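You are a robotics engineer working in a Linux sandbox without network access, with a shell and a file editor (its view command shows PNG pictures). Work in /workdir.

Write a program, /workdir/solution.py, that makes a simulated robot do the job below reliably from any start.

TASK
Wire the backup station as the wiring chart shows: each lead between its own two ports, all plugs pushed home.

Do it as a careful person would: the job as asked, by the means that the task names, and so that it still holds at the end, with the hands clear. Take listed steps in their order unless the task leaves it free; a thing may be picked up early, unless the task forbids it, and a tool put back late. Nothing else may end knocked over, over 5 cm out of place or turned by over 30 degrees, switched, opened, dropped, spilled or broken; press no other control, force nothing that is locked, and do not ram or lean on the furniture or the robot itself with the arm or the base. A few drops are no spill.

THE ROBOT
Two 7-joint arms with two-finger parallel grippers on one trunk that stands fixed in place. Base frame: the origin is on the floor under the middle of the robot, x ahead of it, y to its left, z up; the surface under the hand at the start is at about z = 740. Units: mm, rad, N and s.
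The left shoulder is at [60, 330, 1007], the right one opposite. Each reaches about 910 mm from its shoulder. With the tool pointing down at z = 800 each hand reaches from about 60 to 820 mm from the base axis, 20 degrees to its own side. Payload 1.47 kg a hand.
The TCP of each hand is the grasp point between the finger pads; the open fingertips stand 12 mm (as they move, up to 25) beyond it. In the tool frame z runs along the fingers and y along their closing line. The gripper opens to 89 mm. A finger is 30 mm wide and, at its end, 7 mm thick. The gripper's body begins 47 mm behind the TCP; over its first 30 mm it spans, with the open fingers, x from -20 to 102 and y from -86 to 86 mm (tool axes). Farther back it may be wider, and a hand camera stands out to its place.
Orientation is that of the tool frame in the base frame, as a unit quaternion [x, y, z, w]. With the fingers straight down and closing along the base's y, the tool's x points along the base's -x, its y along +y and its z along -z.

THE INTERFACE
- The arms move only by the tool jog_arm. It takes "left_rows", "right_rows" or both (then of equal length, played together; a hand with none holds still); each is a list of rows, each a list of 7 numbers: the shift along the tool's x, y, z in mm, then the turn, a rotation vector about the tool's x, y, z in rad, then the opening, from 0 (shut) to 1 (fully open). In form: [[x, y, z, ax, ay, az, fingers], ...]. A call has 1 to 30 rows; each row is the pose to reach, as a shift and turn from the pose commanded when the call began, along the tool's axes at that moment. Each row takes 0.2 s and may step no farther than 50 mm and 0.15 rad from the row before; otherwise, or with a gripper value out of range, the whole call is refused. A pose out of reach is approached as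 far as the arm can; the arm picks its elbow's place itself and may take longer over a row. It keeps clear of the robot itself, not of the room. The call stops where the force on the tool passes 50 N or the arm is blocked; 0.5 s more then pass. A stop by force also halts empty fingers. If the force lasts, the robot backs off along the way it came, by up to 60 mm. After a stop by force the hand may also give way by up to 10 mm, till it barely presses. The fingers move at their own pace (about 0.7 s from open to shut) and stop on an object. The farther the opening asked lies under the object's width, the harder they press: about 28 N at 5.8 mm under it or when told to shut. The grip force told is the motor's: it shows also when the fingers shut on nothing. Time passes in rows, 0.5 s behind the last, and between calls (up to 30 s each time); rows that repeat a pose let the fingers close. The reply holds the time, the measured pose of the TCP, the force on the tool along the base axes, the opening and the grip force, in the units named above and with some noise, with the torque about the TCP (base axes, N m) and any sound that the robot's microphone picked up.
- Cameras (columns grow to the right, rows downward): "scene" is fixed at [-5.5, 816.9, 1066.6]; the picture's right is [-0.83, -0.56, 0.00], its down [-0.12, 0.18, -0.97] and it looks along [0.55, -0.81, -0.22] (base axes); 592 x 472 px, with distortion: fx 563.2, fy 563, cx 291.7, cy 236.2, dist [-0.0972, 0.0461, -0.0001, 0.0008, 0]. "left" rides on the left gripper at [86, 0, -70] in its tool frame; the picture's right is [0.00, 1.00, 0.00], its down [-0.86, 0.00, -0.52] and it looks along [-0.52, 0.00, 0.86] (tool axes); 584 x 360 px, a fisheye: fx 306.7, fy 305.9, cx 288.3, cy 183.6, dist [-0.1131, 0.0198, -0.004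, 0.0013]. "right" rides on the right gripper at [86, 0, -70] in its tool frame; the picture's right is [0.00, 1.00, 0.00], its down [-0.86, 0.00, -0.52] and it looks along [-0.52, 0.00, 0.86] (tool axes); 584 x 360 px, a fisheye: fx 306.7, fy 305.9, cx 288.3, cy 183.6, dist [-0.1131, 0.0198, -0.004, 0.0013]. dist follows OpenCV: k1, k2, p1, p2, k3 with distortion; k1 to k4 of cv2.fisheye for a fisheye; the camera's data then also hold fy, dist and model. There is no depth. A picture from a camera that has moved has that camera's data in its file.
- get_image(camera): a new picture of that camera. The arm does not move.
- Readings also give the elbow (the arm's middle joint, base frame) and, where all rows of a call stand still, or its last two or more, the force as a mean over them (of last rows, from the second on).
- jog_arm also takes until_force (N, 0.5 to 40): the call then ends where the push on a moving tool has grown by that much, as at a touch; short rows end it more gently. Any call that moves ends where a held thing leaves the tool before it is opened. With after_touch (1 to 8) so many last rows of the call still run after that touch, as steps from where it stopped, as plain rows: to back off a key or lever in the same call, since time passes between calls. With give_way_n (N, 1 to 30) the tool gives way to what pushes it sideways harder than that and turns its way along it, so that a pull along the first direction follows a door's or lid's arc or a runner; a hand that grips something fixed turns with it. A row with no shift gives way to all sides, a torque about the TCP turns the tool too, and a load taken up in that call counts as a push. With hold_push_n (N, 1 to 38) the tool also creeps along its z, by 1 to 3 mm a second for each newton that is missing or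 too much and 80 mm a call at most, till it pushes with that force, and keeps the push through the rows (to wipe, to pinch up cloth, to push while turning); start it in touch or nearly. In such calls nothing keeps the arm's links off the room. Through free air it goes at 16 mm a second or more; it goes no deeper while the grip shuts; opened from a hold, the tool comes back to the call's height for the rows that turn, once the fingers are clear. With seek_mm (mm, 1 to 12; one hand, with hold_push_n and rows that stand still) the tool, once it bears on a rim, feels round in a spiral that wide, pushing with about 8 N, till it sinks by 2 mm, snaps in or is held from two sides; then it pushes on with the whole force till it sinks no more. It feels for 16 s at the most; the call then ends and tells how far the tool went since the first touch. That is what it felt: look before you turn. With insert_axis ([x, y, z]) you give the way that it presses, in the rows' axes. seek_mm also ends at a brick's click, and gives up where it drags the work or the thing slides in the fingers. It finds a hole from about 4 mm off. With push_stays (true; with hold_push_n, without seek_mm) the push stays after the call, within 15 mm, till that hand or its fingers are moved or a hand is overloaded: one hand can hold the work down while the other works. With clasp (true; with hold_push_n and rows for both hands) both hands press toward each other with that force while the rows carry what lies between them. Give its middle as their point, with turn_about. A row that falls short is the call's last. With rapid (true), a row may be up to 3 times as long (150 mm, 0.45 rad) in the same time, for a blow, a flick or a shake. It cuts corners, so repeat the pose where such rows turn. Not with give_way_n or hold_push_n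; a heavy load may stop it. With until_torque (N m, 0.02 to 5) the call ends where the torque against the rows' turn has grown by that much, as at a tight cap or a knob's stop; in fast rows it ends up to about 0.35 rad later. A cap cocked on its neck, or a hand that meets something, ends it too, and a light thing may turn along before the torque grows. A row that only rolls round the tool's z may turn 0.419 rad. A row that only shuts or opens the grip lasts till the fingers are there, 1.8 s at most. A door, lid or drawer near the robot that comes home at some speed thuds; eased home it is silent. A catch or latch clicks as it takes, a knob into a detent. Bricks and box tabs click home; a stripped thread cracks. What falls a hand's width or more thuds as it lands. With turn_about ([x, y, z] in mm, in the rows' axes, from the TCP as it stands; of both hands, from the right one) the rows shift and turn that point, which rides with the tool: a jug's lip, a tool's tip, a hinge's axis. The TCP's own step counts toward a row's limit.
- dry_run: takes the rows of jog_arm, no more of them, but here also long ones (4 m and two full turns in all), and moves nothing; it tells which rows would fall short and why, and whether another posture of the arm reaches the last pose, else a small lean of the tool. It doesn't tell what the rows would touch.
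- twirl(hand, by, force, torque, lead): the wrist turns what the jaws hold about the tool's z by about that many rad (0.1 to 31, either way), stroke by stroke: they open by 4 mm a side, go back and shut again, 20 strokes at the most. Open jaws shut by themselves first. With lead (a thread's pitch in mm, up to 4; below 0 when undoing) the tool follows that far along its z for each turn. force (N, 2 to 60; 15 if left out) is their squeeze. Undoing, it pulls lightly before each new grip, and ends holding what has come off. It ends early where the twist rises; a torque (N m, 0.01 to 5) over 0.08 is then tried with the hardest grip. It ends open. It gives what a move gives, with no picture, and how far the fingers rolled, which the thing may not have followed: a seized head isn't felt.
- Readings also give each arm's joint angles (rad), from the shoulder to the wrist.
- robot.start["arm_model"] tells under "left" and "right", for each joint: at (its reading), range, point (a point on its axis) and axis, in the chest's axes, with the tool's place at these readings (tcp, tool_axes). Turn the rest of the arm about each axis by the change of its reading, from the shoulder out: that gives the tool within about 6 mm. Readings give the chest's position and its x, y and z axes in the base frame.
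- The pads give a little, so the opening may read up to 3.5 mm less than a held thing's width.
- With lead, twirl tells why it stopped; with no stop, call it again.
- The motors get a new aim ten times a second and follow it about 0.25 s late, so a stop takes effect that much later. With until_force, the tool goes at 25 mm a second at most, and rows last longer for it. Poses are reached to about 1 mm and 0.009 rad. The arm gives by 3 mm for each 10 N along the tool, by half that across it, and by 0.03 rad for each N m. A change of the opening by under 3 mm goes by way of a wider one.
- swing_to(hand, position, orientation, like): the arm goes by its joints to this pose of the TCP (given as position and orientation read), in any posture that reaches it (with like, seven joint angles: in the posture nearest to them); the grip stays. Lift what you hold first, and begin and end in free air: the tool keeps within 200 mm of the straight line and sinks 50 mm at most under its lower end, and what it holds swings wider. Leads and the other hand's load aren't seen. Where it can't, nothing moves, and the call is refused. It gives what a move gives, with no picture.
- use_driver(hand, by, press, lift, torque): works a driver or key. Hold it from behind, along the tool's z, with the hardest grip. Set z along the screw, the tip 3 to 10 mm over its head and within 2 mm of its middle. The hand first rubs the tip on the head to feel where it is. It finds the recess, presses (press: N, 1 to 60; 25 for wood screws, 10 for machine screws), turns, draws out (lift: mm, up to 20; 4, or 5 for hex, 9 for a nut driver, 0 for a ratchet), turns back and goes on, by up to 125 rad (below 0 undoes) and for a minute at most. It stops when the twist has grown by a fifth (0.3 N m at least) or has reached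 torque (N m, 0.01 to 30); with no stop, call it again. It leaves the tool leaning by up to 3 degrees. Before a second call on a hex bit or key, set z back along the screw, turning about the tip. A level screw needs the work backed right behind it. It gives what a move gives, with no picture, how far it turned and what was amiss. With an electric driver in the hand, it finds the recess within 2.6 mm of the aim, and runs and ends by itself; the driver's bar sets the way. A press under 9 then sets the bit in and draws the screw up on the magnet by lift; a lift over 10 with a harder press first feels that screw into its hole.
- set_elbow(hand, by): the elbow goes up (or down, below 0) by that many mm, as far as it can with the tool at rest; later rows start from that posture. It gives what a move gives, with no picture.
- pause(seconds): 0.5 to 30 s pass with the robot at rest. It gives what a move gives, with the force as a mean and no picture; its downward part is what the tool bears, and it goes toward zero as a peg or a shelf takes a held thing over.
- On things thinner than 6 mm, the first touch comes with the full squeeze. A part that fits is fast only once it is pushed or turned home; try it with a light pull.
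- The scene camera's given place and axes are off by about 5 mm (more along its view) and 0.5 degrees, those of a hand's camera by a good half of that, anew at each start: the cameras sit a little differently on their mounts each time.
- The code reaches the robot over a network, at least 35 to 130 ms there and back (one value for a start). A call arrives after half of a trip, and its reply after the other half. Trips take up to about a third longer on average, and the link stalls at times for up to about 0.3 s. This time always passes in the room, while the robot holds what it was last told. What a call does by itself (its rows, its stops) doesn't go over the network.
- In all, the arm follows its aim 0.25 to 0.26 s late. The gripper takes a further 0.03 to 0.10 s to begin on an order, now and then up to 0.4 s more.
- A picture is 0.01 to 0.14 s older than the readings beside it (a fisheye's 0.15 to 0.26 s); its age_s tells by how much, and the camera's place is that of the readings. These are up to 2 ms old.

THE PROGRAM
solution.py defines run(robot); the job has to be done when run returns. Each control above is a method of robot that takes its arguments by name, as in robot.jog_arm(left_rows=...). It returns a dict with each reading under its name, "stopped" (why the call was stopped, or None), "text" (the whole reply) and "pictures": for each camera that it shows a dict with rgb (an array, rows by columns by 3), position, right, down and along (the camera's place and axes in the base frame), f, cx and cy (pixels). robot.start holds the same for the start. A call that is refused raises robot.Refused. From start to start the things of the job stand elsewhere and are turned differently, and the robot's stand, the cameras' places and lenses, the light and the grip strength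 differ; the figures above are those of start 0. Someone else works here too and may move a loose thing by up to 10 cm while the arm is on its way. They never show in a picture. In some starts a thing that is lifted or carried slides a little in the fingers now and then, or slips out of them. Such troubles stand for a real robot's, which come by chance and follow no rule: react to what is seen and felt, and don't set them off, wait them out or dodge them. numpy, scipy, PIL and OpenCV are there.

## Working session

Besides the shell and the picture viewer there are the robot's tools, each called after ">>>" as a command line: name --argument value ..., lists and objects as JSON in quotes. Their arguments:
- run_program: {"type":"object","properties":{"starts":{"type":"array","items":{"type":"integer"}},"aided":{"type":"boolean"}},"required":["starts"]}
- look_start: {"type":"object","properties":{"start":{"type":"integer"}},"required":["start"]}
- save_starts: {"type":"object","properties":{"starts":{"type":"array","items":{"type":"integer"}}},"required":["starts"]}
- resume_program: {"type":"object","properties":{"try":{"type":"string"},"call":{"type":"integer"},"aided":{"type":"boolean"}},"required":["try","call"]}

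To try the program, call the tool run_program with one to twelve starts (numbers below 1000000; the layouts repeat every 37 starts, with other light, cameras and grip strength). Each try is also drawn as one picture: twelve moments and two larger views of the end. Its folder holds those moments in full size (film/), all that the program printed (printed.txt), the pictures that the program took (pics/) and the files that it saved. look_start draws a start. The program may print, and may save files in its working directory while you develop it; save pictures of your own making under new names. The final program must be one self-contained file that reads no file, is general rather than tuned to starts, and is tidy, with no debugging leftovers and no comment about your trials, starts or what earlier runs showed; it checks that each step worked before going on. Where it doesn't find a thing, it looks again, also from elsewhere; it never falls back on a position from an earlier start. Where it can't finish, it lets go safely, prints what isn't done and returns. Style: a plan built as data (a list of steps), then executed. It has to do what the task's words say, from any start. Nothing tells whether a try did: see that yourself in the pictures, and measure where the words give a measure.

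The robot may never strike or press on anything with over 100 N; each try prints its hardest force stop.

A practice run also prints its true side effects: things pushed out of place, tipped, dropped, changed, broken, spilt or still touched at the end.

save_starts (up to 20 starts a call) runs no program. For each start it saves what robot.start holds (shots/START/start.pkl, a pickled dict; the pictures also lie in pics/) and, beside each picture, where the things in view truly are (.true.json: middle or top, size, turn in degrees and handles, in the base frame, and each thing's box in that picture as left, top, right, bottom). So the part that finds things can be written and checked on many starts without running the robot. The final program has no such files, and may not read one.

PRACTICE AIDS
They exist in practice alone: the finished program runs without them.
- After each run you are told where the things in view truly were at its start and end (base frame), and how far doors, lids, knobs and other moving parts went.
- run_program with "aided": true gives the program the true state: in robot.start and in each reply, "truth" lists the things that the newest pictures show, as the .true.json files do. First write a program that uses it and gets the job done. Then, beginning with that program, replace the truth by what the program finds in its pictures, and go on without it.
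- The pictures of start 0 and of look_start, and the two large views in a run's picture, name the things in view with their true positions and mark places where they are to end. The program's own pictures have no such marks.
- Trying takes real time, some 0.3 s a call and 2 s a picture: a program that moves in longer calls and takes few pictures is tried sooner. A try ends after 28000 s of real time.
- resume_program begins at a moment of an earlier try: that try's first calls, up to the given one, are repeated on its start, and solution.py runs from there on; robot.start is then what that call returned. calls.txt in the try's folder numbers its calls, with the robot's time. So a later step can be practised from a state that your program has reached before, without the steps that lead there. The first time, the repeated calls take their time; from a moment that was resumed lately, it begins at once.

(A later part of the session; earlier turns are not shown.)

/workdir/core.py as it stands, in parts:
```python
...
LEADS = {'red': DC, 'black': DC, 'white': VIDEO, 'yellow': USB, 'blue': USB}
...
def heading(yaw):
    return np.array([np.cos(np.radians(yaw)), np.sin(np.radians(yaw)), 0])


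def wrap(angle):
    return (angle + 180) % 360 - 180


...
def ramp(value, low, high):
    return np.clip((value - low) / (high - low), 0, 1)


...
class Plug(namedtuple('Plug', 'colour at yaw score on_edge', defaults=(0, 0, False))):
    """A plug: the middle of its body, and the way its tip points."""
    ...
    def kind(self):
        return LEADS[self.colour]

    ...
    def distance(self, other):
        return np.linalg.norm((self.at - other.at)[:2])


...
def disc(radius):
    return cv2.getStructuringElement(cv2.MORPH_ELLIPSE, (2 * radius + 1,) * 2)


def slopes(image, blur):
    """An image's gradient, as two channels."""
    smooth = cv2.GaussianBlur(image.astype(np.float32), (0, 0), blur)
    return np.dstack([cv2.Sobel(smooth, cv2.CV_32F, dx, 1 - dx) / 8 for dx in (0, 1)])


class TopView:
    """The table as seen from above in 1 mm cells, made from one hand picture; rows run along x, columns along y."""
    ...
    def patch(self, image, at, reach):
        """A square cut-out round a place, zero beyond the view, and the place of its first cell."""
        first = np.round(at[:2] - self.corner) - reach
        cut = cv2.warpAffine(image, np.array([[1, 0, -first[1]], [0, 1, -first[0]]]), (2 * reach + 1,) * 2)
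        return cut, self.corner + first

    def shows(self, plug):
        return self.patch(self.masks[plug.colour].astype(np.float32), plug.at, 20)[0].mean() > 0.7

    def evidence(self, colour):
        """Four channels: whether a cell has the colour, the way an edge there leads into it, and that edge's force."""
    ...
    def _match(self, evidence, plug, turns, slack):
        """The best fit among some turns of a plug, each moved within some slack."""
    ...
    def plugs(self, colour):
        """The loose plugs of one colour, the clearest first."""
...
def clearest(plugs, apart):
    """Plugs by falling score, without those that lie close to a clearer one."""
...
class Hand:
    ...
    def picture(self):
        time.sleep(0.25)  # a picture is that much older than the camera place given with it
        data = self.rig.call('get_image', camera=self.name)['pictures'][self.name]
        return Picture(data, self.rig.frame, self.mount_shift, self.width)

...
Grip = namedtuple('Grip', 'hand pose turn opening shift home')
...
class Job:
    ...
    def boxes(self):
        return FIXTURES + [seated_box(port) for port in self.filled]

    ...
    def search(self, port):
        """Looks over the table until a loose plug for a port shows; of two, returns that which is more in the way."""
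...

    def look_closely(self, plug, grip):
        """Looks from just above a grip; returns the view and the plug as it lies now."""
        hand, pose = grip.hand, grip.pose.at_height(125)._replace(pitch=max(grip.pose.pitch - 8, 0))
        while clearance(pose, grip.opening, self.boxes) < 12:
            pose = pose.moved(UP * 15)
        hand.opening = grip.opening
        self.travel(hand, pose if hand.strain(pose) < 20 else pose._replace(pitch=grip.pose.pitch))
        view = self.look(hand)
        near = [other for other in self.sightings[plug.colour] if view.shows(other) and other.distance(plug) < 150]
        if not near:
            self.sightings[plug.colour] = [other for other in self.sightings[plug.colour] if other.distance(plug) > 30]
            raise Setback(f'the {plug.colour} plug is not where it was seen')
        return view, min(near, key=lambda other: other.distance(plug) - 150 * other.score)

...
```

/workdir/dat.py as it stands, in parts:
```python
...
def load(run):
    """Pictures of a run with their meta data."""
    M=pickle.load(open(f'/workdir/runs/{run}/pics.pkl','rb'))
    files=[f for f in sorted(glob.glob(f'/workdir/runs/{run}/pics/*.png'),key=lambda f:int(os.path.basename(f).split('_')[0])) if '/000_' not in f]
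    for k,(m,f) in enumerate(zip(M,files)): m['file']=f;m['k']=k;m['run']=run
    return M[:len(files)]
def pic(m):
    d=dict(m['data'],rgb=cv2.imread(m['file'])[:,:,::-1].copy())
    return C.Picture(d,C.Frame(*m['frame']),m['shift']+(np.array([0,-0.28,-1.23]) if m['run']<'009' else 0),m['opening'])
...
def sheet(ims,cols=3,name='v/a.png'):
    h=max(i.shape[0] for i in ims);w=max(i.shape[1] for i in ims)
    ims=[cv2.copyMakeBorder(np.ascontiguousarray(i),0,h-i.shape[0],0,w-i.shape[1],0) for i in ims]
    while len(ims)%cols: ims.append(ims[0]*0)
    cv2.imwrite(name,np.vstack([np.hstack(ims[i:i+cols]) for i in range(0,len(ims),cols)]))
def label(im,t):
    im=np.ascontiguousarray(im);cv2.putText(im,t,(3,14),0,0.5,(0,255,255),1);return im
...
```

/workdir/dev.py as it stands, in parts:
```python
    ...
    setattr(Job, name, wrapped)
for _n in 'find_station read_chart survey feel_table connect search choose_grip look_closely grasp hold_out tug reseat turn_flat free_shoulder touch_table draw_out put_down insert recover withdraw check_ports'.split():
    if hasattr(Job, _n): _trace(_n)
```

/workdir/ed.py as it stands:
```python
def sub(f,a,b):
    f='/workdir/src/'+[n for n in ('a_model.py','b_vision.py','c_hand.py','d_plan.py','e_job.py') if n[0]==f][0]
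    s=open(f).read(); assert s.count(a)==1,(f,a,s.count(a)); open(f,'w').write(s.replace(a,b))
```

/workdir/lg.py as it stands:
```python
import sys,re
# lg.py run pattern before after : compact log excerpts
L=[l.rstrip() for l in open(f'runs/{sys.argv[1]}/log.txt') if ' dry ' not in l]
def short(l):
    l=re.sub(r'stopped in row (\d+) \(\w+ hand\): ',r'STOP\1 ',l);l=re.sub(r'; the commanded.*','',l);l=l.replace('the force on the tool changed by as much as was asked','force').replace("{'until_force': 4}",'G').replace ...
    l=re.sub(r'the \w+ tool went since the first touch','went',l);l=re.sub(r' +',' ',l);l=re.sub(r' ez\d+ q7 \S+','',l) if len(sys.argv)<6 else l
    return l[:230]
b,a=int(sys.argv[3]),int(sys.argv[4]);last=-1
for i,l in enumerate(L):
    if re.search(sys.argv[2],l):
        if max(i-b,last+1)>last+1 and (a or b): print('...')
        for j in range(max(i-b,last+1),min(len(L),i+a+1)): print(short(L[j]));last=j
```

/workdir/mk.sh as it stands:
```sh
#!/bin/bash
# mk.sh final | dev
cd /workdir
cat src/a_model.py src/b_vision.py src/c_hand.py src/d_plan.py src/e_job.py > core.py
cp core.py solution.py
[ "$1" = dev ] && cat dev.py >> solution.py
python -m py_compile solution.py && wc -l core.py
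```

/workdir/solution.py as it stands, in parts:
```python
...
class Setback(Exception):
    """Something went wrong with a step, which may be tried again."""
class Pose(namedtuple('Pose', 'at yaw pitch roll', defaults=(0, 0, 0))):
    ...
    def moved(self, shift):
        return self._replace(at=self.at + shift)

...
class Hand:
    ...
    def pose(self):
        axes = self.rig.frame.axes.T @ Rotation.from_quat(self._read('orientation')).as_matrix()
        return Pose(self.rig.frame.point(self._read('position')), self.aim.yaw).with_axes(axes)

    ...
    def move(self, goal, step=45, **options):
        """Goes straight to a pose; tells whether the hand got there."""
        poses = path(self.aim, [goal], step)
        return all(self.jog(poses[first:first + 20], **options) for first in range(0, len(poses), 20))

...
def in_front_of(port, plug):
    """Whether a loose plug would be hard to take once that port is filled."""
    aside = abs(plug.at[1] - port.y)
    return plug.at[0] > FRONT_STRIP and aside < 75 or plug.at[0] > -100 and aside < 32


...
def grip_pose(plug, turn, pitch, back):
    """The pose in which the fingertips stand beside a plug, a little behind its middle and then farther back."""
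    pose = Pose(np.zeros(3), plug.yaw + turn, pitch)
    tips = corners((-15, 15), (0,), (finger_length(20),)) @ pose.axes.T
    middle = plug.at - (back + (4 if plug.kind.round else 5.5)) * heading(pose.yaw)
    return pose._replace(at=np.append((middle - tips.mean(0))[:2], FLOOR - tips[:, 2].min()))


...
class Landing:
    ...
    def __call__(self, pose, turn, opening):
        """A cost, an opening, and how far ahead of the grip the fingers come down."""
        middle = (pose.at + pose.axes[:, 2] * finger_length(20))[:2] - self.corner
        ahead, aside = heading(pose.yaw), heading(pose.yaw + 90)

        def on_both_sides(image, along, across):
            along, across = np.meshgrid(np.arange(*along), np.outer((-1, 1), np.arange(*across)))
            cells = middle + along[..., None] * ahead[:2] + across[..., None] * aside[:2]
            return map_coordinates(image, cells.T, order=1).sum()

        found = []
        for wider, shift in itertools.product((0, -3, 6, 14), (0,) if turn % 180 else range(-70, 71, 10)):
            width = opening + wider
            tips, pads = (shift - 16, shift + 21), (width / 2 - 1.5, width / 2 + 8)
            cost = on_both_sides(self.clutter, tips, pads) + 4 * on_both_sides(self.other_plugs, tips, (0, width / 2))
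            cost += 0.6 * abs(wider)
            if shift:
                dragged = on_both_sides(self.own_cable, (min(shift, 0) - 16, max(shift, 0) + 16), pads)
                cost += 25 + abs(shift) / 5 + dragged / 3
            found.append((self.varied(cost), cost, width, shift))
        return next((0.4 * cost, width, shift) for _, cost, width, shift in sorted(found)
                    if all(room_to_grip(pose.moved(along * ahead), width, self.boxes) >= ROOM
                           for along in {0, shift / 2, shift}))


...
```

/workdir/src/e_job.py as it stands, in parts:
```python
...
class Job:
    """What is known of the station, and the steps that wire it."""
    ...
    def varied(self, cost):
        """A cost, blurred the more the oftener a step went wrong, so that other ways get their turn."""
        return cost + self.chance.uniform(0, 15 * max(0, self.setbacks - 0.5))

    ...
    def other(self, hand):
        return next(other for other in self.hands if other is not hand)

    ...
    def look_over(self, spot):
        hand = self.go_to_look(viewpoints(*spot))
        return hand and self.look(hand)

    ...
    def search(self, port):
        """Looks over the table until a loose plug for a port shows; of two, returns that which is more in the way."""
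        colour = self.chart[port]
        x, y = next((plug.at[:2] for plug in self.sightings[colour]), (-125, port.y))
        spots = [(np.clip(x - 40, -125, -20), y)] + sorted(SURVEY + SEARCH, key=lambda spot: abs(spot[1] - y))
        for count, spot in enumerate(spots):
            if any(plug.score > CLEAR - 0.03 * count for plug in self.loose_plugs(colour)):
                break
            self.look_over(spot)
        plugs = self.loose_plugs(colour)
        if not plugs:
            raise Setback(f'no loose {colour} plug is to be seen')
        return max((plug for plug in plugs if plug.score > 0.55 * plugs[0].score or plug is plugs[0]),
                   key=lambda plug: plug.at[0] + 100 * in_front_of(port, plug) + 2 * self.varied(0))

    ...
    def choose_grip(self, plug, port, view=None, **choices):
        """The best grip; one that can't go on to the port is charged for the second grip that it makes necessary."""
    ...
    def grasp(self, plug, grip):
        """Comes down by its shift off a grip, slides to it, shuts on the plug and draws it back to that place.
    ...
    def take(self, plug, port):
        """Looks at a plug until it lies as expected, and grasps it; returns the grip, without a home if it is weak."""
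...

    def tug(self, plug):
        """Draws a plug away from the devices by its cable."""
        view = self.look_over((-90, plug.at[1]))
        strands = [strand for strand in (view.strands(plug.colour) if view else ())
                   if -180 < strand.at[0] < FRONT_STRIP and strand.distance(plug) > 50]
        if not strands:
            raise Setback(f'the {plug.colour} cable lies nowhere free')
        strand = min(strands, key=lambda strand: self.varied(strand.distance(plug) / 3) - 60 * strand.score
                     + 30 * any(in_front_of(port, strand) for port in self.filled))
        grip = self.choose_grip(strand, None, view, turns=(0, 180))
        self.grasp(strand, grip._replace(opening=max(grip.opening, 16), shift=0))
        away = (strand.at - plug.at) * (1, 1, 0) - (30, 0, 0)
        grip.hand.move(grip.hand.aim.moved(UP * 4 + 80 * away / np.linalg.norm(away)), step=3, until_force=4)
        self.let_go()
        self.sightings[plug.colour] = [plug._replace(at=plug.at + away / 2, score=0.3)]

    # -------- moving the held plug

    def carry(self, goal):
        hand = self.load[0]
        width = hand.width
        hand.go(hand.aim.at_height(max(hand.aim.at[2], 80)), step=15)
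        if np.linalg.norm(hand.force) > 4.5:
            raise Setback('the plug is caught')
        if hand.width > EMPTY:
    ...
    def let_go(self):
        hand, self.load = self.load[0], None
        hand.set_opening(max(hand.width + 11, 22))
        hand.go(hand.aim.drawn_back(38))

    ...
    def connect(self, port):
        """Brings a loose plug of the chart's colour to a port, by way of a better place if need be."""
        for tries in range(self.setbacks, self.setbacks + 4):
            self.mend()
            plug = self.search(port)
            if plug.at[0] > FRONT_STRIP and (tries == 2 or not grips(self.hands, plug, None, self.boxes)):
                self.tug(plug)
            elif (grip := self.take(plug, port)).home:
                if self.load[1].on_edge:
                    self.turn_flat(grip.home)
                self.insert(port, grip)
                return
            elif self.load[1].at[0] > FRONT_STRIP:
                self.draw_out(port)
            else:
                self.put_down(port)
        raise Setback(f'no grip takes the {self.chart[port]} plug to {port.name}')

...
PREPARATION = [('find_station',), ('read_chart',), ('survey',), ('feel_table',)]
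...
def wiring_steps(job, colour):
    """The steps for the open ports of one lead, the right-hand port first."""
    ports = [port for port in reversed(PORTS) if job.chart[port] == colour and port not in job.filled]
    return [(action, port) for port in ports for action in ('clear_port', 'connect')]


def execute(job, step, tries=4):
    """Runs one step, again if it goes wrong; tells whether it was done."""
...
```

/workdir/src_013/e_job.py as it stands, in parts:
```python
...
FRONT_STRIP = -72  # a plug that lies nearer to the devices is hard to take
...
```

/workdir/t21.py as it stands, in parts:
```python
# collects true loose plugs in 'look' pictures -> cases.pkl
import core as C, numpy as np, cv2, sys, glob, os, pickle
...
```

```bash
cd /workdir && cat > t22.py <<'E'
# crops round true loose plugs, with forward and reversed fits -> dirs_N.pkl
import core as C, numpy as np, cv2, sys, pickle, copy
from dat import *
cases=pickle.load(open('cases.pkl','rb'));out=[]
for m,T in cases[int(sys.argv[1])::2]:
    if m['stack'][1]!='look_closely' and m['k']%3: continue
    v=None
    for c,at,y in T:
        if m['stack'][1]=='look_closely' and (not m['target'] or m['target'][0]!=c or np.linalg.norm((m['target'][1]-at)[:2])>25): continue
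        if m['stack'][1]!='look_closely' and c not in('white','black'): continue
        v=v or C.TopView(pic(m),boxes(m));p=C.Plug(c,np.r_[at[:2],C.LEADS[c].height/2],y)
        if not v.shows(p): continue
        e=v.evidence(c)
        fits=[v._match(e,p._replace(yaw=y+h),range(-8,9,4),7) for h in(0,180)]
        rgb,corner=v.patch(v.rgb,p.at,70);
        out.append(dict(run=m['run'],k=m['k'],close=m['stack'][1]=='look_closely',fits=[tuple(f) for f in fits],rgb=rgb,corner=corner,eye=v.picture.eye,maps={k:v.patch(x,p.at,70)[0] for k,x in v.maps.items()},m=m))
pickle.dump(out,open(f'dirs_{sys.argv[1]}.pkl','wb'))
E
export OMP_NUM_THREADS=1; time (python t22.py 0 &  python t22.py 1; wait)
cat > t23.py <<'E'
import core as C, numpy as np, cv2, pickle
from dat import *
D=pickle.load(open('dirs_0.pkl','rb'))+pickle.load(open('dirs_1.pkl','rb'));ims=[]
for col in C.LEADS:
  for close in(1,0):
    d=[x for x in D if x['fits'][0][0]==col and x['close']==close and max(f[3] for f in x['fits'])>0.4]
    if not d: continue
    mg=np.array([abs(x['fits'][0][3]-x['fits'][1][3]) for x in d]);print(col,close,len(d),np.percentile(mg,[0,2,5,10,50]).round(3).tolist(),sum(x['fits'][0][3]<x['fits'][1][3] for x in d))
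    for x,g in zip(d,mg):
        if g<0.035:
            f=C.Plug(*max(x['fits'],key=lambda f:f[3]));im=cv2.resize(np.clip(x['rgb'][20:-20,20:-20,::-1],0,255).astype(np.uint8),None,fx=2,fy=2)
            p=[tuple(int(q) for q in ((f.at+t*C.heading(f.yaw))[:2]-x['corner']-20)[::-1]*2) for t in(0,14)];cv2.arrowedLine(im,*p,(255,0,255),1,tipLength=.4)
            ims.append(label(im,f"{x['run'][1:3]}_{x['run'][9:]}:{x['k']} {'c' if close else 'o'} {f.score:.2f} {g:.2f}"))
print(len(ims));sheet(ims[:54],9)
E
python t23.py
```

```text
red 1 99 [0.167, 0.183, 0.214, 0.226, 0.247] 0
black 1 81 [0.141, 0.15, 0.163, 0.171, 0.22] 0
black 0 24 [0.129, 0.139, 0.15, 0.159, 0.192] 0
white 1 149 [0.039, 0.042, 0.054, 0.067, 0.148] 2
white 0 66 [0.019, 0.022, 0.03, 0.057, 0.128] 7
yellow 1 98 [0.145, 0.16, 0.174, 0.201, 0.231] 1
blue 1 114 [0.074, 0.102, 0.154, 0.174, 0.242] 0
4
real	1m36.552s
user	2m51.548s
sys	0m7.015s
```

View /workdir/v/a.png

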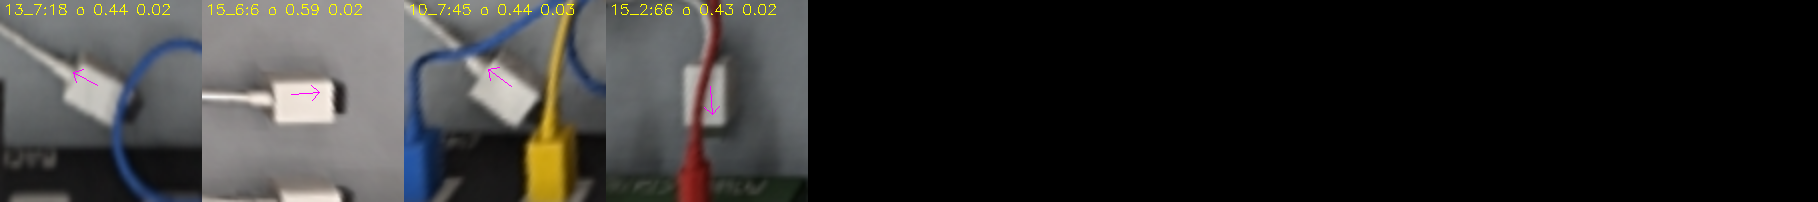

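```bash
cd /workdir && cat > t24.py <<'E'
import core as C, numpy as np, cv2, pickle
from scipy.ndimage import map_coordinates
from dat import *
D=pickle.load(open('dirs_0.pkl','rb'))+pickle.load(open('dirs_1.pkl','rb'));ims=[]
def tail(x,f,lo,hi,r):
    f=C.Plug(*f)
    ridge=C.ramp(cv2.morphologyEx(cv2.GaussianBlur(np.log(x['rgb'].min(-1)+8),(0,0),0.7),cv2.MORPH_TOPHAT,C.disc(r)),lo,hi)
    best=0
    for side in(-2,0,2):
      for bend in range(-30,31,5):
        s=f.at-20*C.heading(f.yaw)+side*C.heading(f.yaw+90)
        pts=s-np.arange(0,26)[:,None]*C.heading(f.yaw+bend)
        best=max(best,map_coordinates(ridge,(pts[:,:2]-x['corner']).T,order=1).mean())
    return best
d=[x for x in D if x['fits'][0][0]=='white' and max(f[3] for f in x['fits'])>0.35]
for lo,hi,r in((.03,.12,5),(.05,.2,5),(.05,.2,4),(.08,.3,5)):
    R=np.array([[x['fits'][0][3]-x['fits'][1][3],tail(x,x['fits'][0],lo,hi,r)-tail(x,x['fits'][1],lo,hi,r)] for x in d])
    print(lo,hi,r,np.sort(R[:,1])[:12].round(2).tolist(),np.sort(R@[1,.3])[:8].round(2).tolist())
    if (lo,r)==(.05,5): K=np.argsort(R@[1,.3])[:18];RR=R
for k in K:
    x=d[k];f=C.Plug(*x['fits'][0]);im=cv2.resize(np.clip(x['rgb'][20:-20,20:-20,::-1],0,255).astype(np.uint8),None,fx=2,fy=2)
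    p=[tuple(int(q) for q in ((f.at+t*C.heading(f.yaw))[:2]-x['corner']-20)[::-1]*2) for t in(0,14)];cv2.arrowedLine(im,*p,(255,0,255),1,tipLength=.4)
    ims.append(label(im,f"{x['run'][1:3]}_{x['run'][9:]}:{x['k']} {RR[k,0]:.2f} {RR[k,1]:.2f}"))
sheet(ims,9)
E
python t24.py
```

```text
0.03 0.12 5 [-0.12, -0.09, 0.01, 0.04, 0.07, 0.11, 0.15, 0.16, 0.2, 0.27, 0.27, 0.28] [-0.13, -0.1, -0.06, -0.04, -0.01, -0.0, 0.1, 0.14]
0.05 0.2 5 [-0.18, -0.12, -0.1, -0.01, 0.14, 0.16, 0.17, 0.23, 0.3, 0.31, 0.33, 0.34] [-0.13, -0.1, -0.06, -0.03, -0.03, 0.01, 0.1, 0.16]
0.05 0.2 4 [-0.14, -0.11, -0.1, 0.0, 0.2, 0.25, 0.25, 0.26, 0.35, 0.35, 0.35, 0.41] [-0.13, -0.09, -0.03, -0.03, -0.02, 0.01, 0.12, 0.17]
0.08 0.3 5 [-0.22, -0.1, -0.09, -0.09, 0.11, 0.15, 0.16, 0.18, 0.3, 0.3, 0.41, 0.42] [-0.13, -0.09, -0.07, -0.05, -0.03, -0.01, 0.09, 0.15]
```

View /workdir/v/a.png

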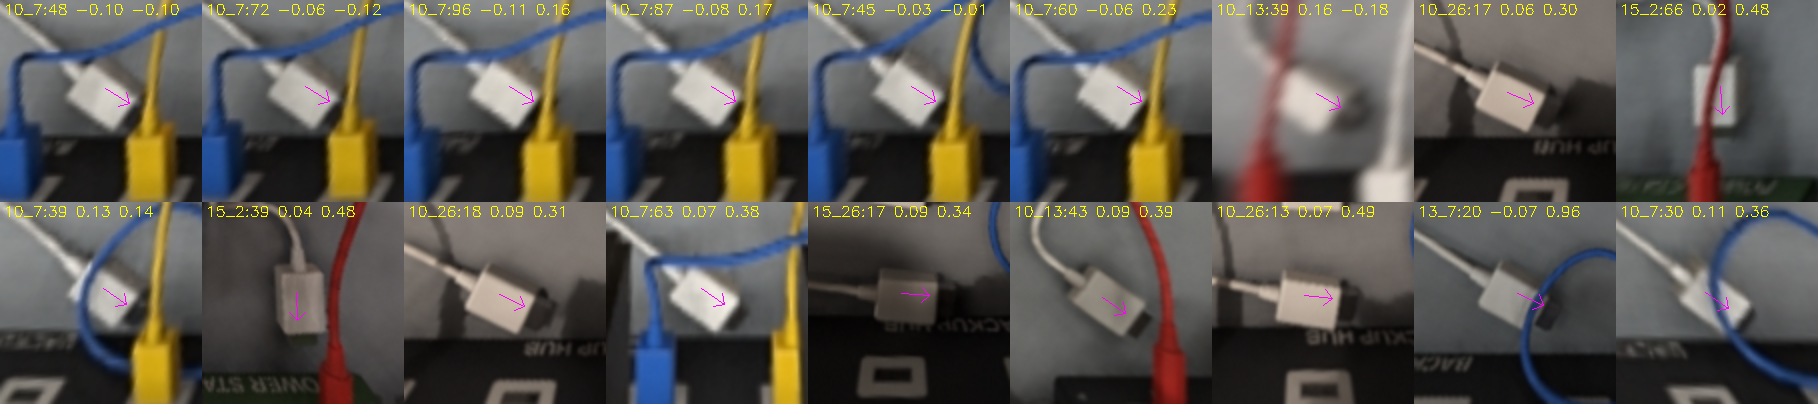

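```bash
cd /workdir && python - <<'E'
from ed import sub
sub('b','''    def _seeds(self, evidence, colour):''','''    def _cable_map(self, colour):
        """How much each cell looks like a lead's cable; a white one shows best as a thin bright line."""
        if colour != 'white':
            return self.maps[colour]
        lines = cv2.morphologyEx(cv2.GaussianBlur(np.log(self.rgb.max(-1) + 8), (0, 0), 0.7), cv2.MORPH_TOPHAT, disc(4))
        return ramp(lines, 0.04, 0.16) * (1 - cv2.dilate(self._others(colour), disc(1))) * self.masks[colour]

    def _tail(self, cable_map, plug):
        """How clearly a cable leaves a plug's rear end, from 0 to 1."""
        lines = [plug.at - 20 * heading(plug.yaw) + aside * heading(plug.yaw + 90)
                 - np.outer(range(26), heading(plug.yaw + bend)) for aside in (-2, 0, 2) for bend in range(-30, 31, 5)]
        return map_coordinates(cable_map, (np.array(lines)[..., :2] - self.corner).T, order=1).mean(0).max()

    def _seeds(self, evidence, colour):''')
sub('b','''        own = self.maps[colour]
        others = np.max([value for name, value in self.maps.items() if name != colour], axis=0)
''','''        own, others = self.maps[colour], self._others(colour)
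''')
sub('b','''    def evidence(self, colour):''','''    def _others(self, colour):
        return np.max([value for name, value in self.maps.items() if name != colour], axis=0)

    def _evidence(self, colour):''')
sub('b','''        evidence = self.evidence(colour)
        found = []
        for seed in clearest(self._seeds(evidence, colour), 14)[:6]:
            turns = [half + turn for half in (0, 180) for turn in (-24, -12, 0, 12, 24)]
            fits = [self._match(evidence, seed._replace(on_edge=on_edge), turns, 16)
                    for on_edge in {False, not seed.kind.round}]
            fits = [self._match(evidence, fit, range(-8, 9, 2), 3) for fit in fits if fit.score > 0.24]
            found += clearest(fits, np.inf)
''','''        evidence, cable_map = self._evidence(colour), self._cable_map(colour)
        found = []
        for seed in clearest(self._seeds(evidence, colour), 14)[:6]:
            fits = [self._match(evidence, seed._replace(on_edge=on_edge), range(half - 24, half + 25, 12), 16)
                    for half in (0, 180) for on_edge in {False, not seed.kind.round}]
            fits = [self._match(evidence, fit, range(-8, 9, 2), 3) for fit in fits if fit.score > 0.24]
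            found += sorted(fits, key=lambda fit: fit.score + 0.3 * self._tail(cable_map, fit))[-1:]
''')
sub('b','''        ridge, bulk = (cv2.GaussianBlur(self.maps[colour], (0, 0), blur) for blur in (1.5, 4))
        dx, dy = np.moveaxis(slopes(self.maps[colour], 1), -1, 0)
''','''        cable_map = self._cable_map(colour)
        ridge, bulk = (cv2.GaussianBlur(cable_map, (0, 0), blur) for blur in (1.5, 4))
        dx, dy = np.moveaxis(slopes(cable_map, 1), -1, 0)
''')
E
./mk.sh dev; cat > t25.py <<'E'
# full detection on saved cases: direction errors, misses, false sightings
import core as C, numpy as np, cv2, sys, pickle
from dat import *
cases=pickle.load(open('cases.pkl','rb'));n=0;S=[]
cols=sys.argv[2].split(',')
for m,T in cases[int(sys.argv[1])::2]:
    close=m['stack'][1]=='look_closely'
    if not close and m['k']%3: continue
    for col in cols:
        if close and (not m['target'] or m['target'][0]!=col): continue
        ts=[C.Plug(c,np.r_[at[:2],5],y) for c,at,y in T if c==col]
        if not ts: continue
        v=C.TopView(pic(m),boxes(m));P=v.plugs(col)
        for t in ts:
            if not v.shows(t) or close and np.linalg.norm((m['target'][1]-t.at)[:2])>25: continue
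            near=[p for p in P if p.distance(t)<15];n+=1
            if not near: print('MISS',m['run'],m['k'],close,t.at.round())
            elif abs(C.wrap(near[0].yaw-t.yaw))>25 or near[0].distance(t)>8: print('OFF',m['run'],m['k'],close,col,(near[0].at-t.at).round(),round(C.wrap(near[0].yaw-t.yaw)),round(near[0].score,2))
        for p in P:
            if p.score>0.45 and all(p.distance(t)>15 for t in ts): print('FALSE',m['run'],m['k'],close,p.at.round(),round(p.score,2))
print(n)
E
export OMP_NUM_THREADS=1; time (python t25.py 0 white >/tmp/a0 &  python t25.py 1 white >/tmp/a1; wait); sort /tmp/a0 /tmp/a1
```

```text
1394 core.py
128
92
FALSE 010_start26 20 True [-53.  44.   6.] 0.47
OFF 010_start7 12 False white [-5. -8.  0.] 1 0.76
OFF 010_start7 12 False white [-6. -8.  0.] 1 0.76
OFF 010_start7 21 False white [-6. -6.  0.] 0 0.74
OFF 010_start7 24 False white [-7. -7.  0.] 0 0.46
OFF 010_start7 27 False white [-9.  2.  0.] 4 0.47
OFF 010_start7 39 False white [-9.  2.  0.] 2 0.46
OFF 010_start7 45 False white [-9.  2.  0.] 4 0.51
OFF 010_start7 60 False white [-8.  3.  0.] 4 0.39
OFF 010_start7 72 False white [-8.  1.  0.] 2 0.39
OFF 010_start7 87 False white [-9.  2.  0.] 4 0.47
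OFF 010_start7 96 False white [-9.  2.  0.] 4 0.44
OFF 013_start31 6 False white [-6. -7.  0.] 0 0.73
OFF 013_start31 6 False white [-6. -8.  0.] 0 0.75
OFF 013_start7 18 False white [-10.  -7.   0.] 3 0.5
OFF 013_start7 20 True white [-8. -7.  0.] 1 0.36
real	5m20.520s
user	9m20.424s
sys	0m2.003s
```

```bash
cd /workdir && cat > t26.py <<'E'
import re,glob,sys,collections,numpy as np
R=collections.defaultdict(list)
for f in sorted(sum([glob.glob(f'runs/{r}*/log.txt') for r in sys.argv[1:]],[])):
    L=open(f).read().split('\n')
    for i,l in enumerate(L):
        m=re.match(r'insert (.*?) Grip.*home=\[\s*(\S+)\s+(\S+)\s+(\S+?)\s*\]y\S+?p(\d+).*\) (\S+)$',l)
        if not m: continue
        j=i+1
        while L[j].startswith('      '): j+=1
        S=[x for x in L[i:j] if 'seek_mm' in x]
        if not S: R[('lost',)].append(f);continue
        x=float(re.search(r'\[\s*(\S+)',S[-1])[1])
        k=('DC' if re.search('DC| V$',m[1]) else 'flat',np.sign(float(m[6])))
        R[k].append((round(x-float(m[2])),'snap' in S[-1],len(S)))
for k in sorted(R,key=str):
    if k==('lost',): print(k,len(R[k]));continue
    ok=np.array([a for a,b,c in R[k] if b]);print(k,len(ok),np.percentile(ok,[0,10,50,90,100]),'2nd seek',sum(c>1 for a,b,c in R[k] if b),'fail',[a for a,b,c in R[k] if not b])
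E
python t26.py 013 015
```

```text
('DC', np.float64(-1.0)) 7 [0.  0.  3.  4.2 6. ] 2nd seek 0 fail []
('DC', np.float64(0.0)) 42 [-4.  -1.   1.   3.9  5. ] 2nd seek 2 fail [-2, -5, -3, -1, -2]
('DC', np.float64(1.0)) 2 [2.  2.2 3.  3.8 4. ] 2nd seek 0 fail [5, 7]
('flat', np.float64(-1.0)) 10 [-12. -12.  -2.   0.   0.] 2nd seek 0 fail [-15]
('flat', np.float64(0.0)) 57 [-3.  -1.4  1.   4.   5. ] 2nd seek 0 fail [-7, -2]
('flat', np.float64(1.0)) 4 [0.  0.6 2.  2.7 3. ] 2nd seek 0 fail []
('lost',) 1
```

```bash
cd /workdir && python - <<'E'
from ed import sub
sub('d',"middle = plug.at - (back + (4 if plug.kind.round else 5.5)) * heading(pose.yaw)","middle = plug.at - (back + 5.5) * heading(pose.yaw)")
sub('d','''                cost += 25 + abs(shift) / 5 + dragged / 3
''','''                pushed = on_both_sides(self.clutter, (shift + 21, -10) if shift < 0 else (21, shift - 16), pads)
                cost += 25 + abs(shift) / 5 + dragged / 3 + 1.5 * pushed
''')
old=open('src/e_job.py').read()
a=old.index('    def tug(self, plug):');b=old.index('    # -------- moving the held plug')
new='''    def take_cable(self, colour, spot, cost):
        """Grasps the piece of a lead's cable round a spot that costs least; returns the hand and that piece."""
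        view = self.look_over(spot)
        strands = [strand for strand in (view.strands(colour) if view else ()) if cost(strand) < np.inf]
        if not strands:
            raise Setback(f'neither a {colour} plug nor its cable is there to be taken')
        strand = min(strands, key=lambda strand: self.varied(cost(strand)) - 60 * strand.score)
        grip = self.choose_grip(strand, None, view, turns=(0, 180))
        self.grasp(strand, grip._replace(opening=max(grip.opening, 16), shift=0))
        return grip.hand, strand

    def tug(self, plug):
        """Draws a plug away from the devices by its cable."""
        def cost(strand):
            if not -180 < strand.at[0] < FRONT_STRIP or strand.distance(plug) < 50:
                return np.inf
            return strand.distance(plug) / 3 + 30 * any(in_front_of(port, strand) for port in self.filled)

        hand, strand = self.take_cable(plug.colour, (-90, plug.at[1]), cost)
        goal = np.array([max(strand.at[0] - 130, -230), (3 * strand.at[1] - plug.at[1]) / 2, strand.at[2] + 15])
        hand.move(hand.aim.moved(goal - strand.at), step=3, until_force=4)
        self.let_go()
        self.sightings[plug.colour] = [plug._replace(at=plug.at - (70, 0, 0), score=0.3)]

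    def haul_in(self, port):
        """Lifts a plug that hangs over the table's front edge by its cable, and lays it on the table."""
        colour = self.chart[port]
        y = next((other.y for other in self.filled if self.chart[other] == colour), port.y)
        hand, strand = self.take_cable(colour, (-150, y), lambda strand: 0 if strand.at[0] < -225 else np.inf)
        for x, z in ((-190, 150), (-70, 250), (-200, 60)):
            hand.move(hand.aim._replace(at=np.array([x, (y + strand.at[1]) / 2, z])), step=5, until_force=4)
        self.let_go()

'''
open('src/e_job.py','w').write(old[:a]+new+old[b:])
sub('e','''        if not plugs:
            raise Setback(f'no loose {colour} plug is to be seen')
        return max((plug for plug in plugs if plug.score > 0.55 * plugs[0].score or plug is plugs[0]),
                   key=lambda plug: plug.at[0] + 100 * in_front_of(port, plug) + 2 * self.varied(0))''','''        return max((plug for plug in plugs if plug.score > 0.55 * plugs[0].score or plug is plugs[0]),
                   key=lambda plug: plug.at[0] + 100 * in_front_of(port, plug) + 2 * self.varied(0), default=None)''')
sub('e','''            if plug.at[0] > FRONT_STRIP and (tries == 2''','''            if not plug:
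                self.haul_in(port)
            elif plug.at[0] > FRONT_STRIP and (tries == 2''')
E
sed -i "s/hold_out tug reseat/hold_out tug haul_in reseat/" dev.py
./mk.sh dev && cat >> solution.py <<'E'

def run(robot):
    job = Job(robot)
    for step in PREPARATION: execute(job, step)
    steps = wiring_steps(job, 'white')
    for step in steps[:2]: execute(job, step)
    port = steps[2][1]
    plug = job.search(port)
    grip = job.take(plug, port)
    h = grip.hand
    job.carry(h.aim._replace(at=np.array([-380., -100, 60]), yaw=h.aim.yaw+wrap(170-h.aim.yaw)))
    job.let_go()
    job.sightings['white'] = []
    for step in steps[2:]: execute(job, step)
    print(job.rig.pops, [p.name for p in job.filled])
    execute(job, ('withdraw',))
E
```

```text
1412 core.py
```

>>> run_program --starts '[18]' --aided true

```text
start 18: the program ran to its end; ended at 299 s after 138 calls; force stops 0; side effects: none; picture: runs/016_start18/film.png
truly, at the start (base frame, mm): blue lead middle [504.0, 429.0, 742.0]; blue plug middle [460.0, 564.0, 745.0], turned 7.0 degrees; blue plug middle [514.0, 570.0, 745.0], turned 7.0 degrees; yellow lead middle [427.0, 300.0, 742.0]; yellow plug middle [389.0, 436.0, 745.0], turned 5.0 degrees; yellow plug middle [443.0, 441.0, 745.0], turned 5.0 degrees; white lead middle [432.0, 2.0, 742.0]; white plug middle [370.0, 129.0, 745.0], turned -2.0 degrees; white plug middle [424.0, 127.0, 745.0], turned -2.0 degrees; red lead middle [474.0, -246.0, 742.0]; red plug middle [418.0, -116.0, 746.0], turned 12.0 degrees; red plug middle [471.0, -104.0, 746.0], turned 12.0 degrees; black lead middle [321.0, -118.0, 742.0]; black plug middle [315.0, 24.0, 746.0], turned -9.0 degrees; black plug middle [368.0,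 16.0, 746.0], turned -9.0 degrees
truly, at the end (base frame, mm): blue lead middle [504.0, 429.0, 742.0]; blue plug middle [460.0, 564.0, 745.0], turned 7.0 degrees; blue plug middle [514.0, 570.0, 745.0], turned 7.0 degrees; yellow lead middle [427.0, 300.0, 742.0]; yellow plug middle [389.0, 436.0, 745.0], turned 5.0 degrees; yellow plug middle [443.0, 441.0, 745.0], turned 5.0 degrees; white lead middle [459.0, -18.0, 759.0]; white plug middle [532.0, 129.0, 777.0], turned -90.0 degrees; white plug middle [532.0, -40.0, 776.0], turned -91.0 degrees; red lead middle [472.0, -251.0, 742.0]; red plug middle [406.0, -119.0, 746.0], turned 22.0 degrees; red plug middle [429.0, -130.0, 746.0], turned 39.0 degrees; black lead middle [320.0, -120.0, 742.0]; black plug middle [314.0, 21.0, 746.0], turned -10.0 degrees; black plug middle [368.0, 16.0, 746.0], turned -8.0 degrees
[] ['monitor VIDEO', 'hub VIDEO']
```

```bash
cd /workdir && python lg.py 016_start18 '^haul_in' 12 40 | cut -c1-170; python - <<'E'
from dat import *
M=load('016_start18');print([(m['k'],m['stack'][:3]) for m in M[-6:]])
sheet([label(cv2.imread(m['file']),str(m['k'])) for m in M[-6:]])
E
```

```text
...
 #72 PIC 10 ['look', 'look_over']
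 #73 t156.1 l [-242.2 406. 259.5]y34p0r0 F[1. 1. 0.] w31.9
 #75 t158.1 r [-183.2 -370.7 223.3]y-0p-0r0 F[ 1. -1. -0.] w89.1
 #76 PIC 11 ['look', 'look_over']
 #77 t167.5 r [-257.2 -594.8 260.1]y-36p0r0 F[ 1. -0. -1.] w89.1
 #79 t172.2 l [-160.8 465.9 241.9]y193p0r-0 F[-0. -0. -0.] w31.9
 #80 t177.5 l [-80. 527.3 225.8]y352p0r-0 F[-0. -0. 0.] w31.9
 #81 t178.2 l [-76.1 530.8 224.4]y360p-0r0 F[ 0. 0. -0.] w31.9
 #82 PIC 12 ['look', 'look_over']
 #83 t187.4 l [-240.9 406.5 259.4]y360p0r0 F[-0. -1. -0.] w31.9
 #85 t189.8 r [ -78.7 -510.1 223.8]y-0p0r-0 F[ 1. 0. -0.] w89.1
 #86 PIC 13 ['look', 'look_over']
haul_in hub VIDEO
 #88 t199.7 r [-208.6 -140.5 226.8]y-0p0r-0 F[-0. 1. 0.] w89.1
 #89 PIC 14 ['look', 'look_over']
choose_grip white@[-238.2 -127.9]/-29/s0.98 None view
 -> choose_grip Grip(right [-246. -123.5 27.4]y-29p8r0 turn0 home=None o13) -30
grasp white@[-238.2 -127.9]/-29/s0.98 Grip(right [-246. -123.5 27.4]y-29p8r0 turn0 home=None o16) 0
 #91 t211.0 r [-246.2 -124.5 94.3]y-29p8r0 F[0. 0. 0.] w15.9
 #92 t212.1 r [-247.7 -124.4 45.1]y-29p8r0 F[-1. -1. -0.] w15.9
 #93 t212.8 r [-245.1 -123.8 43.8]y-29p8r0 F[-0. -0. -0.] w15.9
 #94 t215.5 r [-244.7 -123. 29. ]y-29p8r0 F[-1. 1. 1.] w15.9 G STOP9 force
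 #95 t216.3 r [-244.7 -122.9 29.1]y-29p8r0 F[0. 0. 2.] w15.9
 #96 t217.4 r [-245.3 -123.9 29.2]y-29p8r0 F[-1. -0. -1.] w5.2
 #97 t218.4 r [-245.2 -123.5 28.3]y-29p8r0 F[-0. -1. 3.] w4.9 G
 #98 t219.2 r [-245.3 -123.6 28.1]y-29p8r0 F[ 1. -1. 4.] w5.3 G
 #99 t220.3 r [-245.1 -123.1 28. ]y-29p8r0 F[ 0. -0. 4.] w3.1
 -> grasp True
 #100 t224.9 r [-206. -131. 113.9]y-29p8r0 F[-0. -1. 0.] w3.1 G
 #101 t227.1 r [-191.3 -134.3 149. ]y-29p8r0 F[0. 0. 0.] w3.1 G
 #102 t231.6 r [-115.9 -134.6 211.6]y-30p8r0 F[-0. 0. -0.] w3.1 G
 #103 t234.6 r [ -70.5 -134. 248.2]y-29p8r0 F[-1. -1. -0.] w3.1 G
 #104 t239.2 r [-125.5 -133.6 167.6]y-29p8r0 F[ 1. -1. -2.] w3.1 G
 #105 t243.7 r [-180.6 -134.3 86.6]y-29p8r0 F[0. 0. 0.] w3.1 G
 #106 t245.7 r [-200.6 -134.3 57.8]y-29p8r0 F[ 0. -1. 0.] w3.1 G
 #107 t247.0 r [-200.3 -134.5 57.9]y-29p8r0 F[-0. 0. -1.] w22.4
 #108 t247.8 r [-204.6 -132.3 93.5]y-29p8r0 F[ 0. 0. -0.] w22.4
search hub VIDEO
 #110 t249.5 r [-184.3 28.8 223. ]y-0p-0r0 F[ 1. 0. -0.] w22.4
 #111 PIC 15 ['look', 'look_over']
 -> search white@[-205. -147.]/-38/s0.72
choose_grip white@[-205. -147.]/-38/s0.72 hub VIDEO
 -> choose_grip Grip(right [-212.1 -141.5 27.4]y-38p8r0 turn0 home=[-24. 29. 57.9]y0p8r0 o31) 0
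look_closely white@[-205. -147.]/-38/s0.72 Grip(right [-212.1 -141.5 27.4]y-38p8r0 turn0 home=[-24. 29. 57.9]y0p8r0 o31) 0
 #113 t259.7 r [-213.9 -140.5 120.9]y-38p-0r0 F[-1. 0. -0.] w31.3
 #114 PIC 16 ['look', 'look_closely']
 -> look_closely (view,white@[-204. -146.]/-38/s0.73)
choose_grip white@[-204. -146.]/-38/s0.73 hub VIDEO view
 -> choose_grip Grip(right [-211.1 -140.5 27.4]y-38p8r0 turn0 home=[-24. 29. 57.9]y0p8r0 o28) -20
grasp white@[-204. -146.]/-38/s0.73 Grip(right [-211.1 -140.5 27.4]y-38p8r0 turn0 home=[-24. 29. 57.9]y0p8r0 o28) -20
 #116 t267.2 r [-228.3 -127. 91.6]y-38p8r-0 F[-1. 0. 0.] w28.1
 #117 t268.2 r [-226.9 -126.9 40.9]y-38p8r-0 F[0. 0. 0.] w28.1
 #118 t268.9 r [-226.8 -128.1 45. ]y-38p8r0 F[-0. -0. -0.] w28.1
[(12, ['look', 'look_over', 'search']), (13, ['look', 'look_over', 'search']), (14, ['look', 'look_over', 'take_cable']), (15, ['look', 'look_over', 'search']), (16, ['look', 'look_closely', 'take']), (17, ['insert', 'connect', 'execute'])]
```

View /workdir/v/a.png

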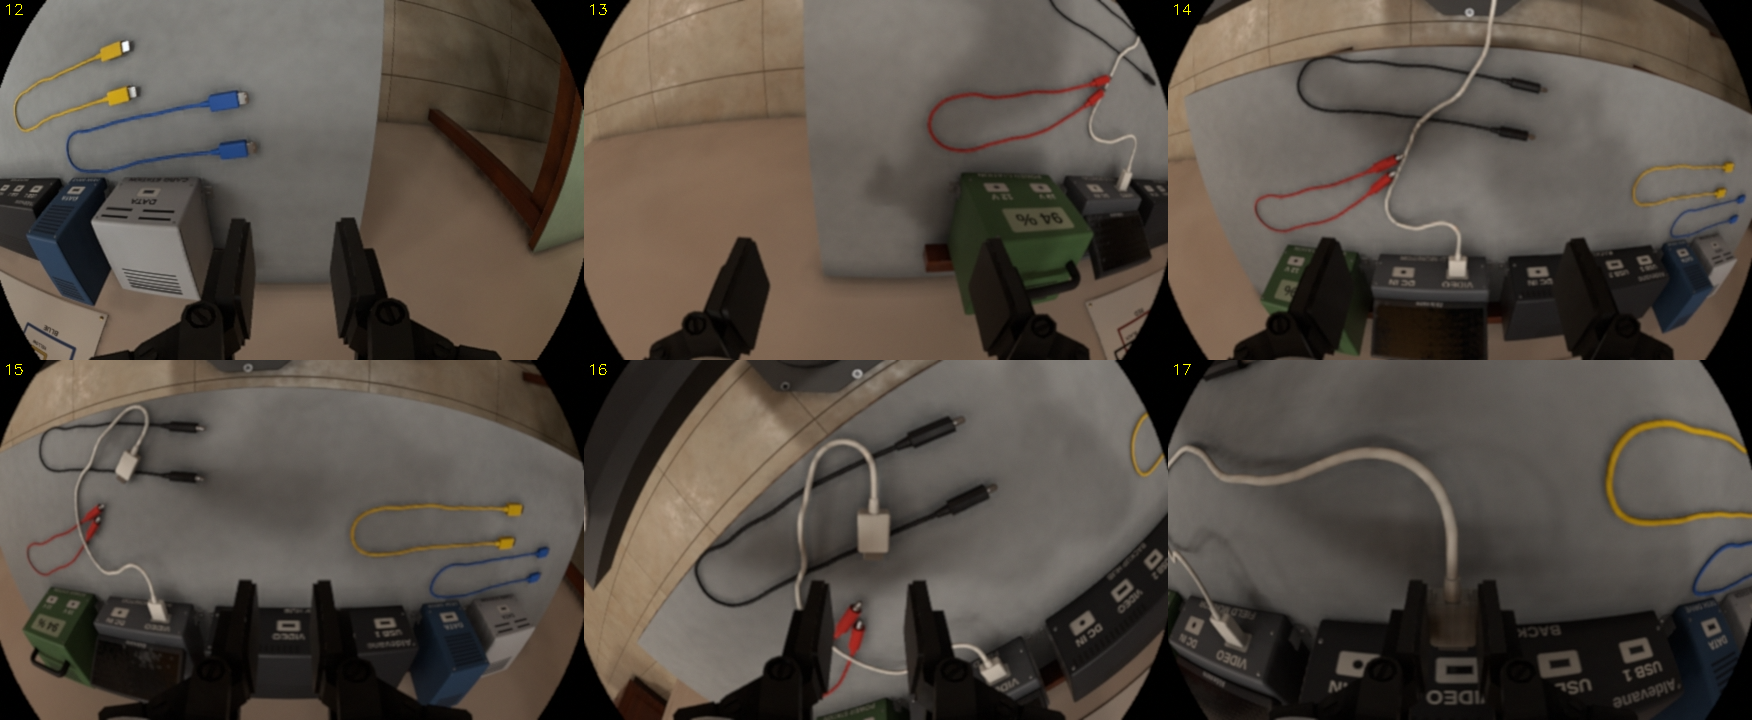

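```bash
cd /workdir && python - <<'E'
from ed import sub
sub('e',"(-200, 60)):","(-165, 60)):")
E
./mk.sh dev
```

```text
1412 core.py
```

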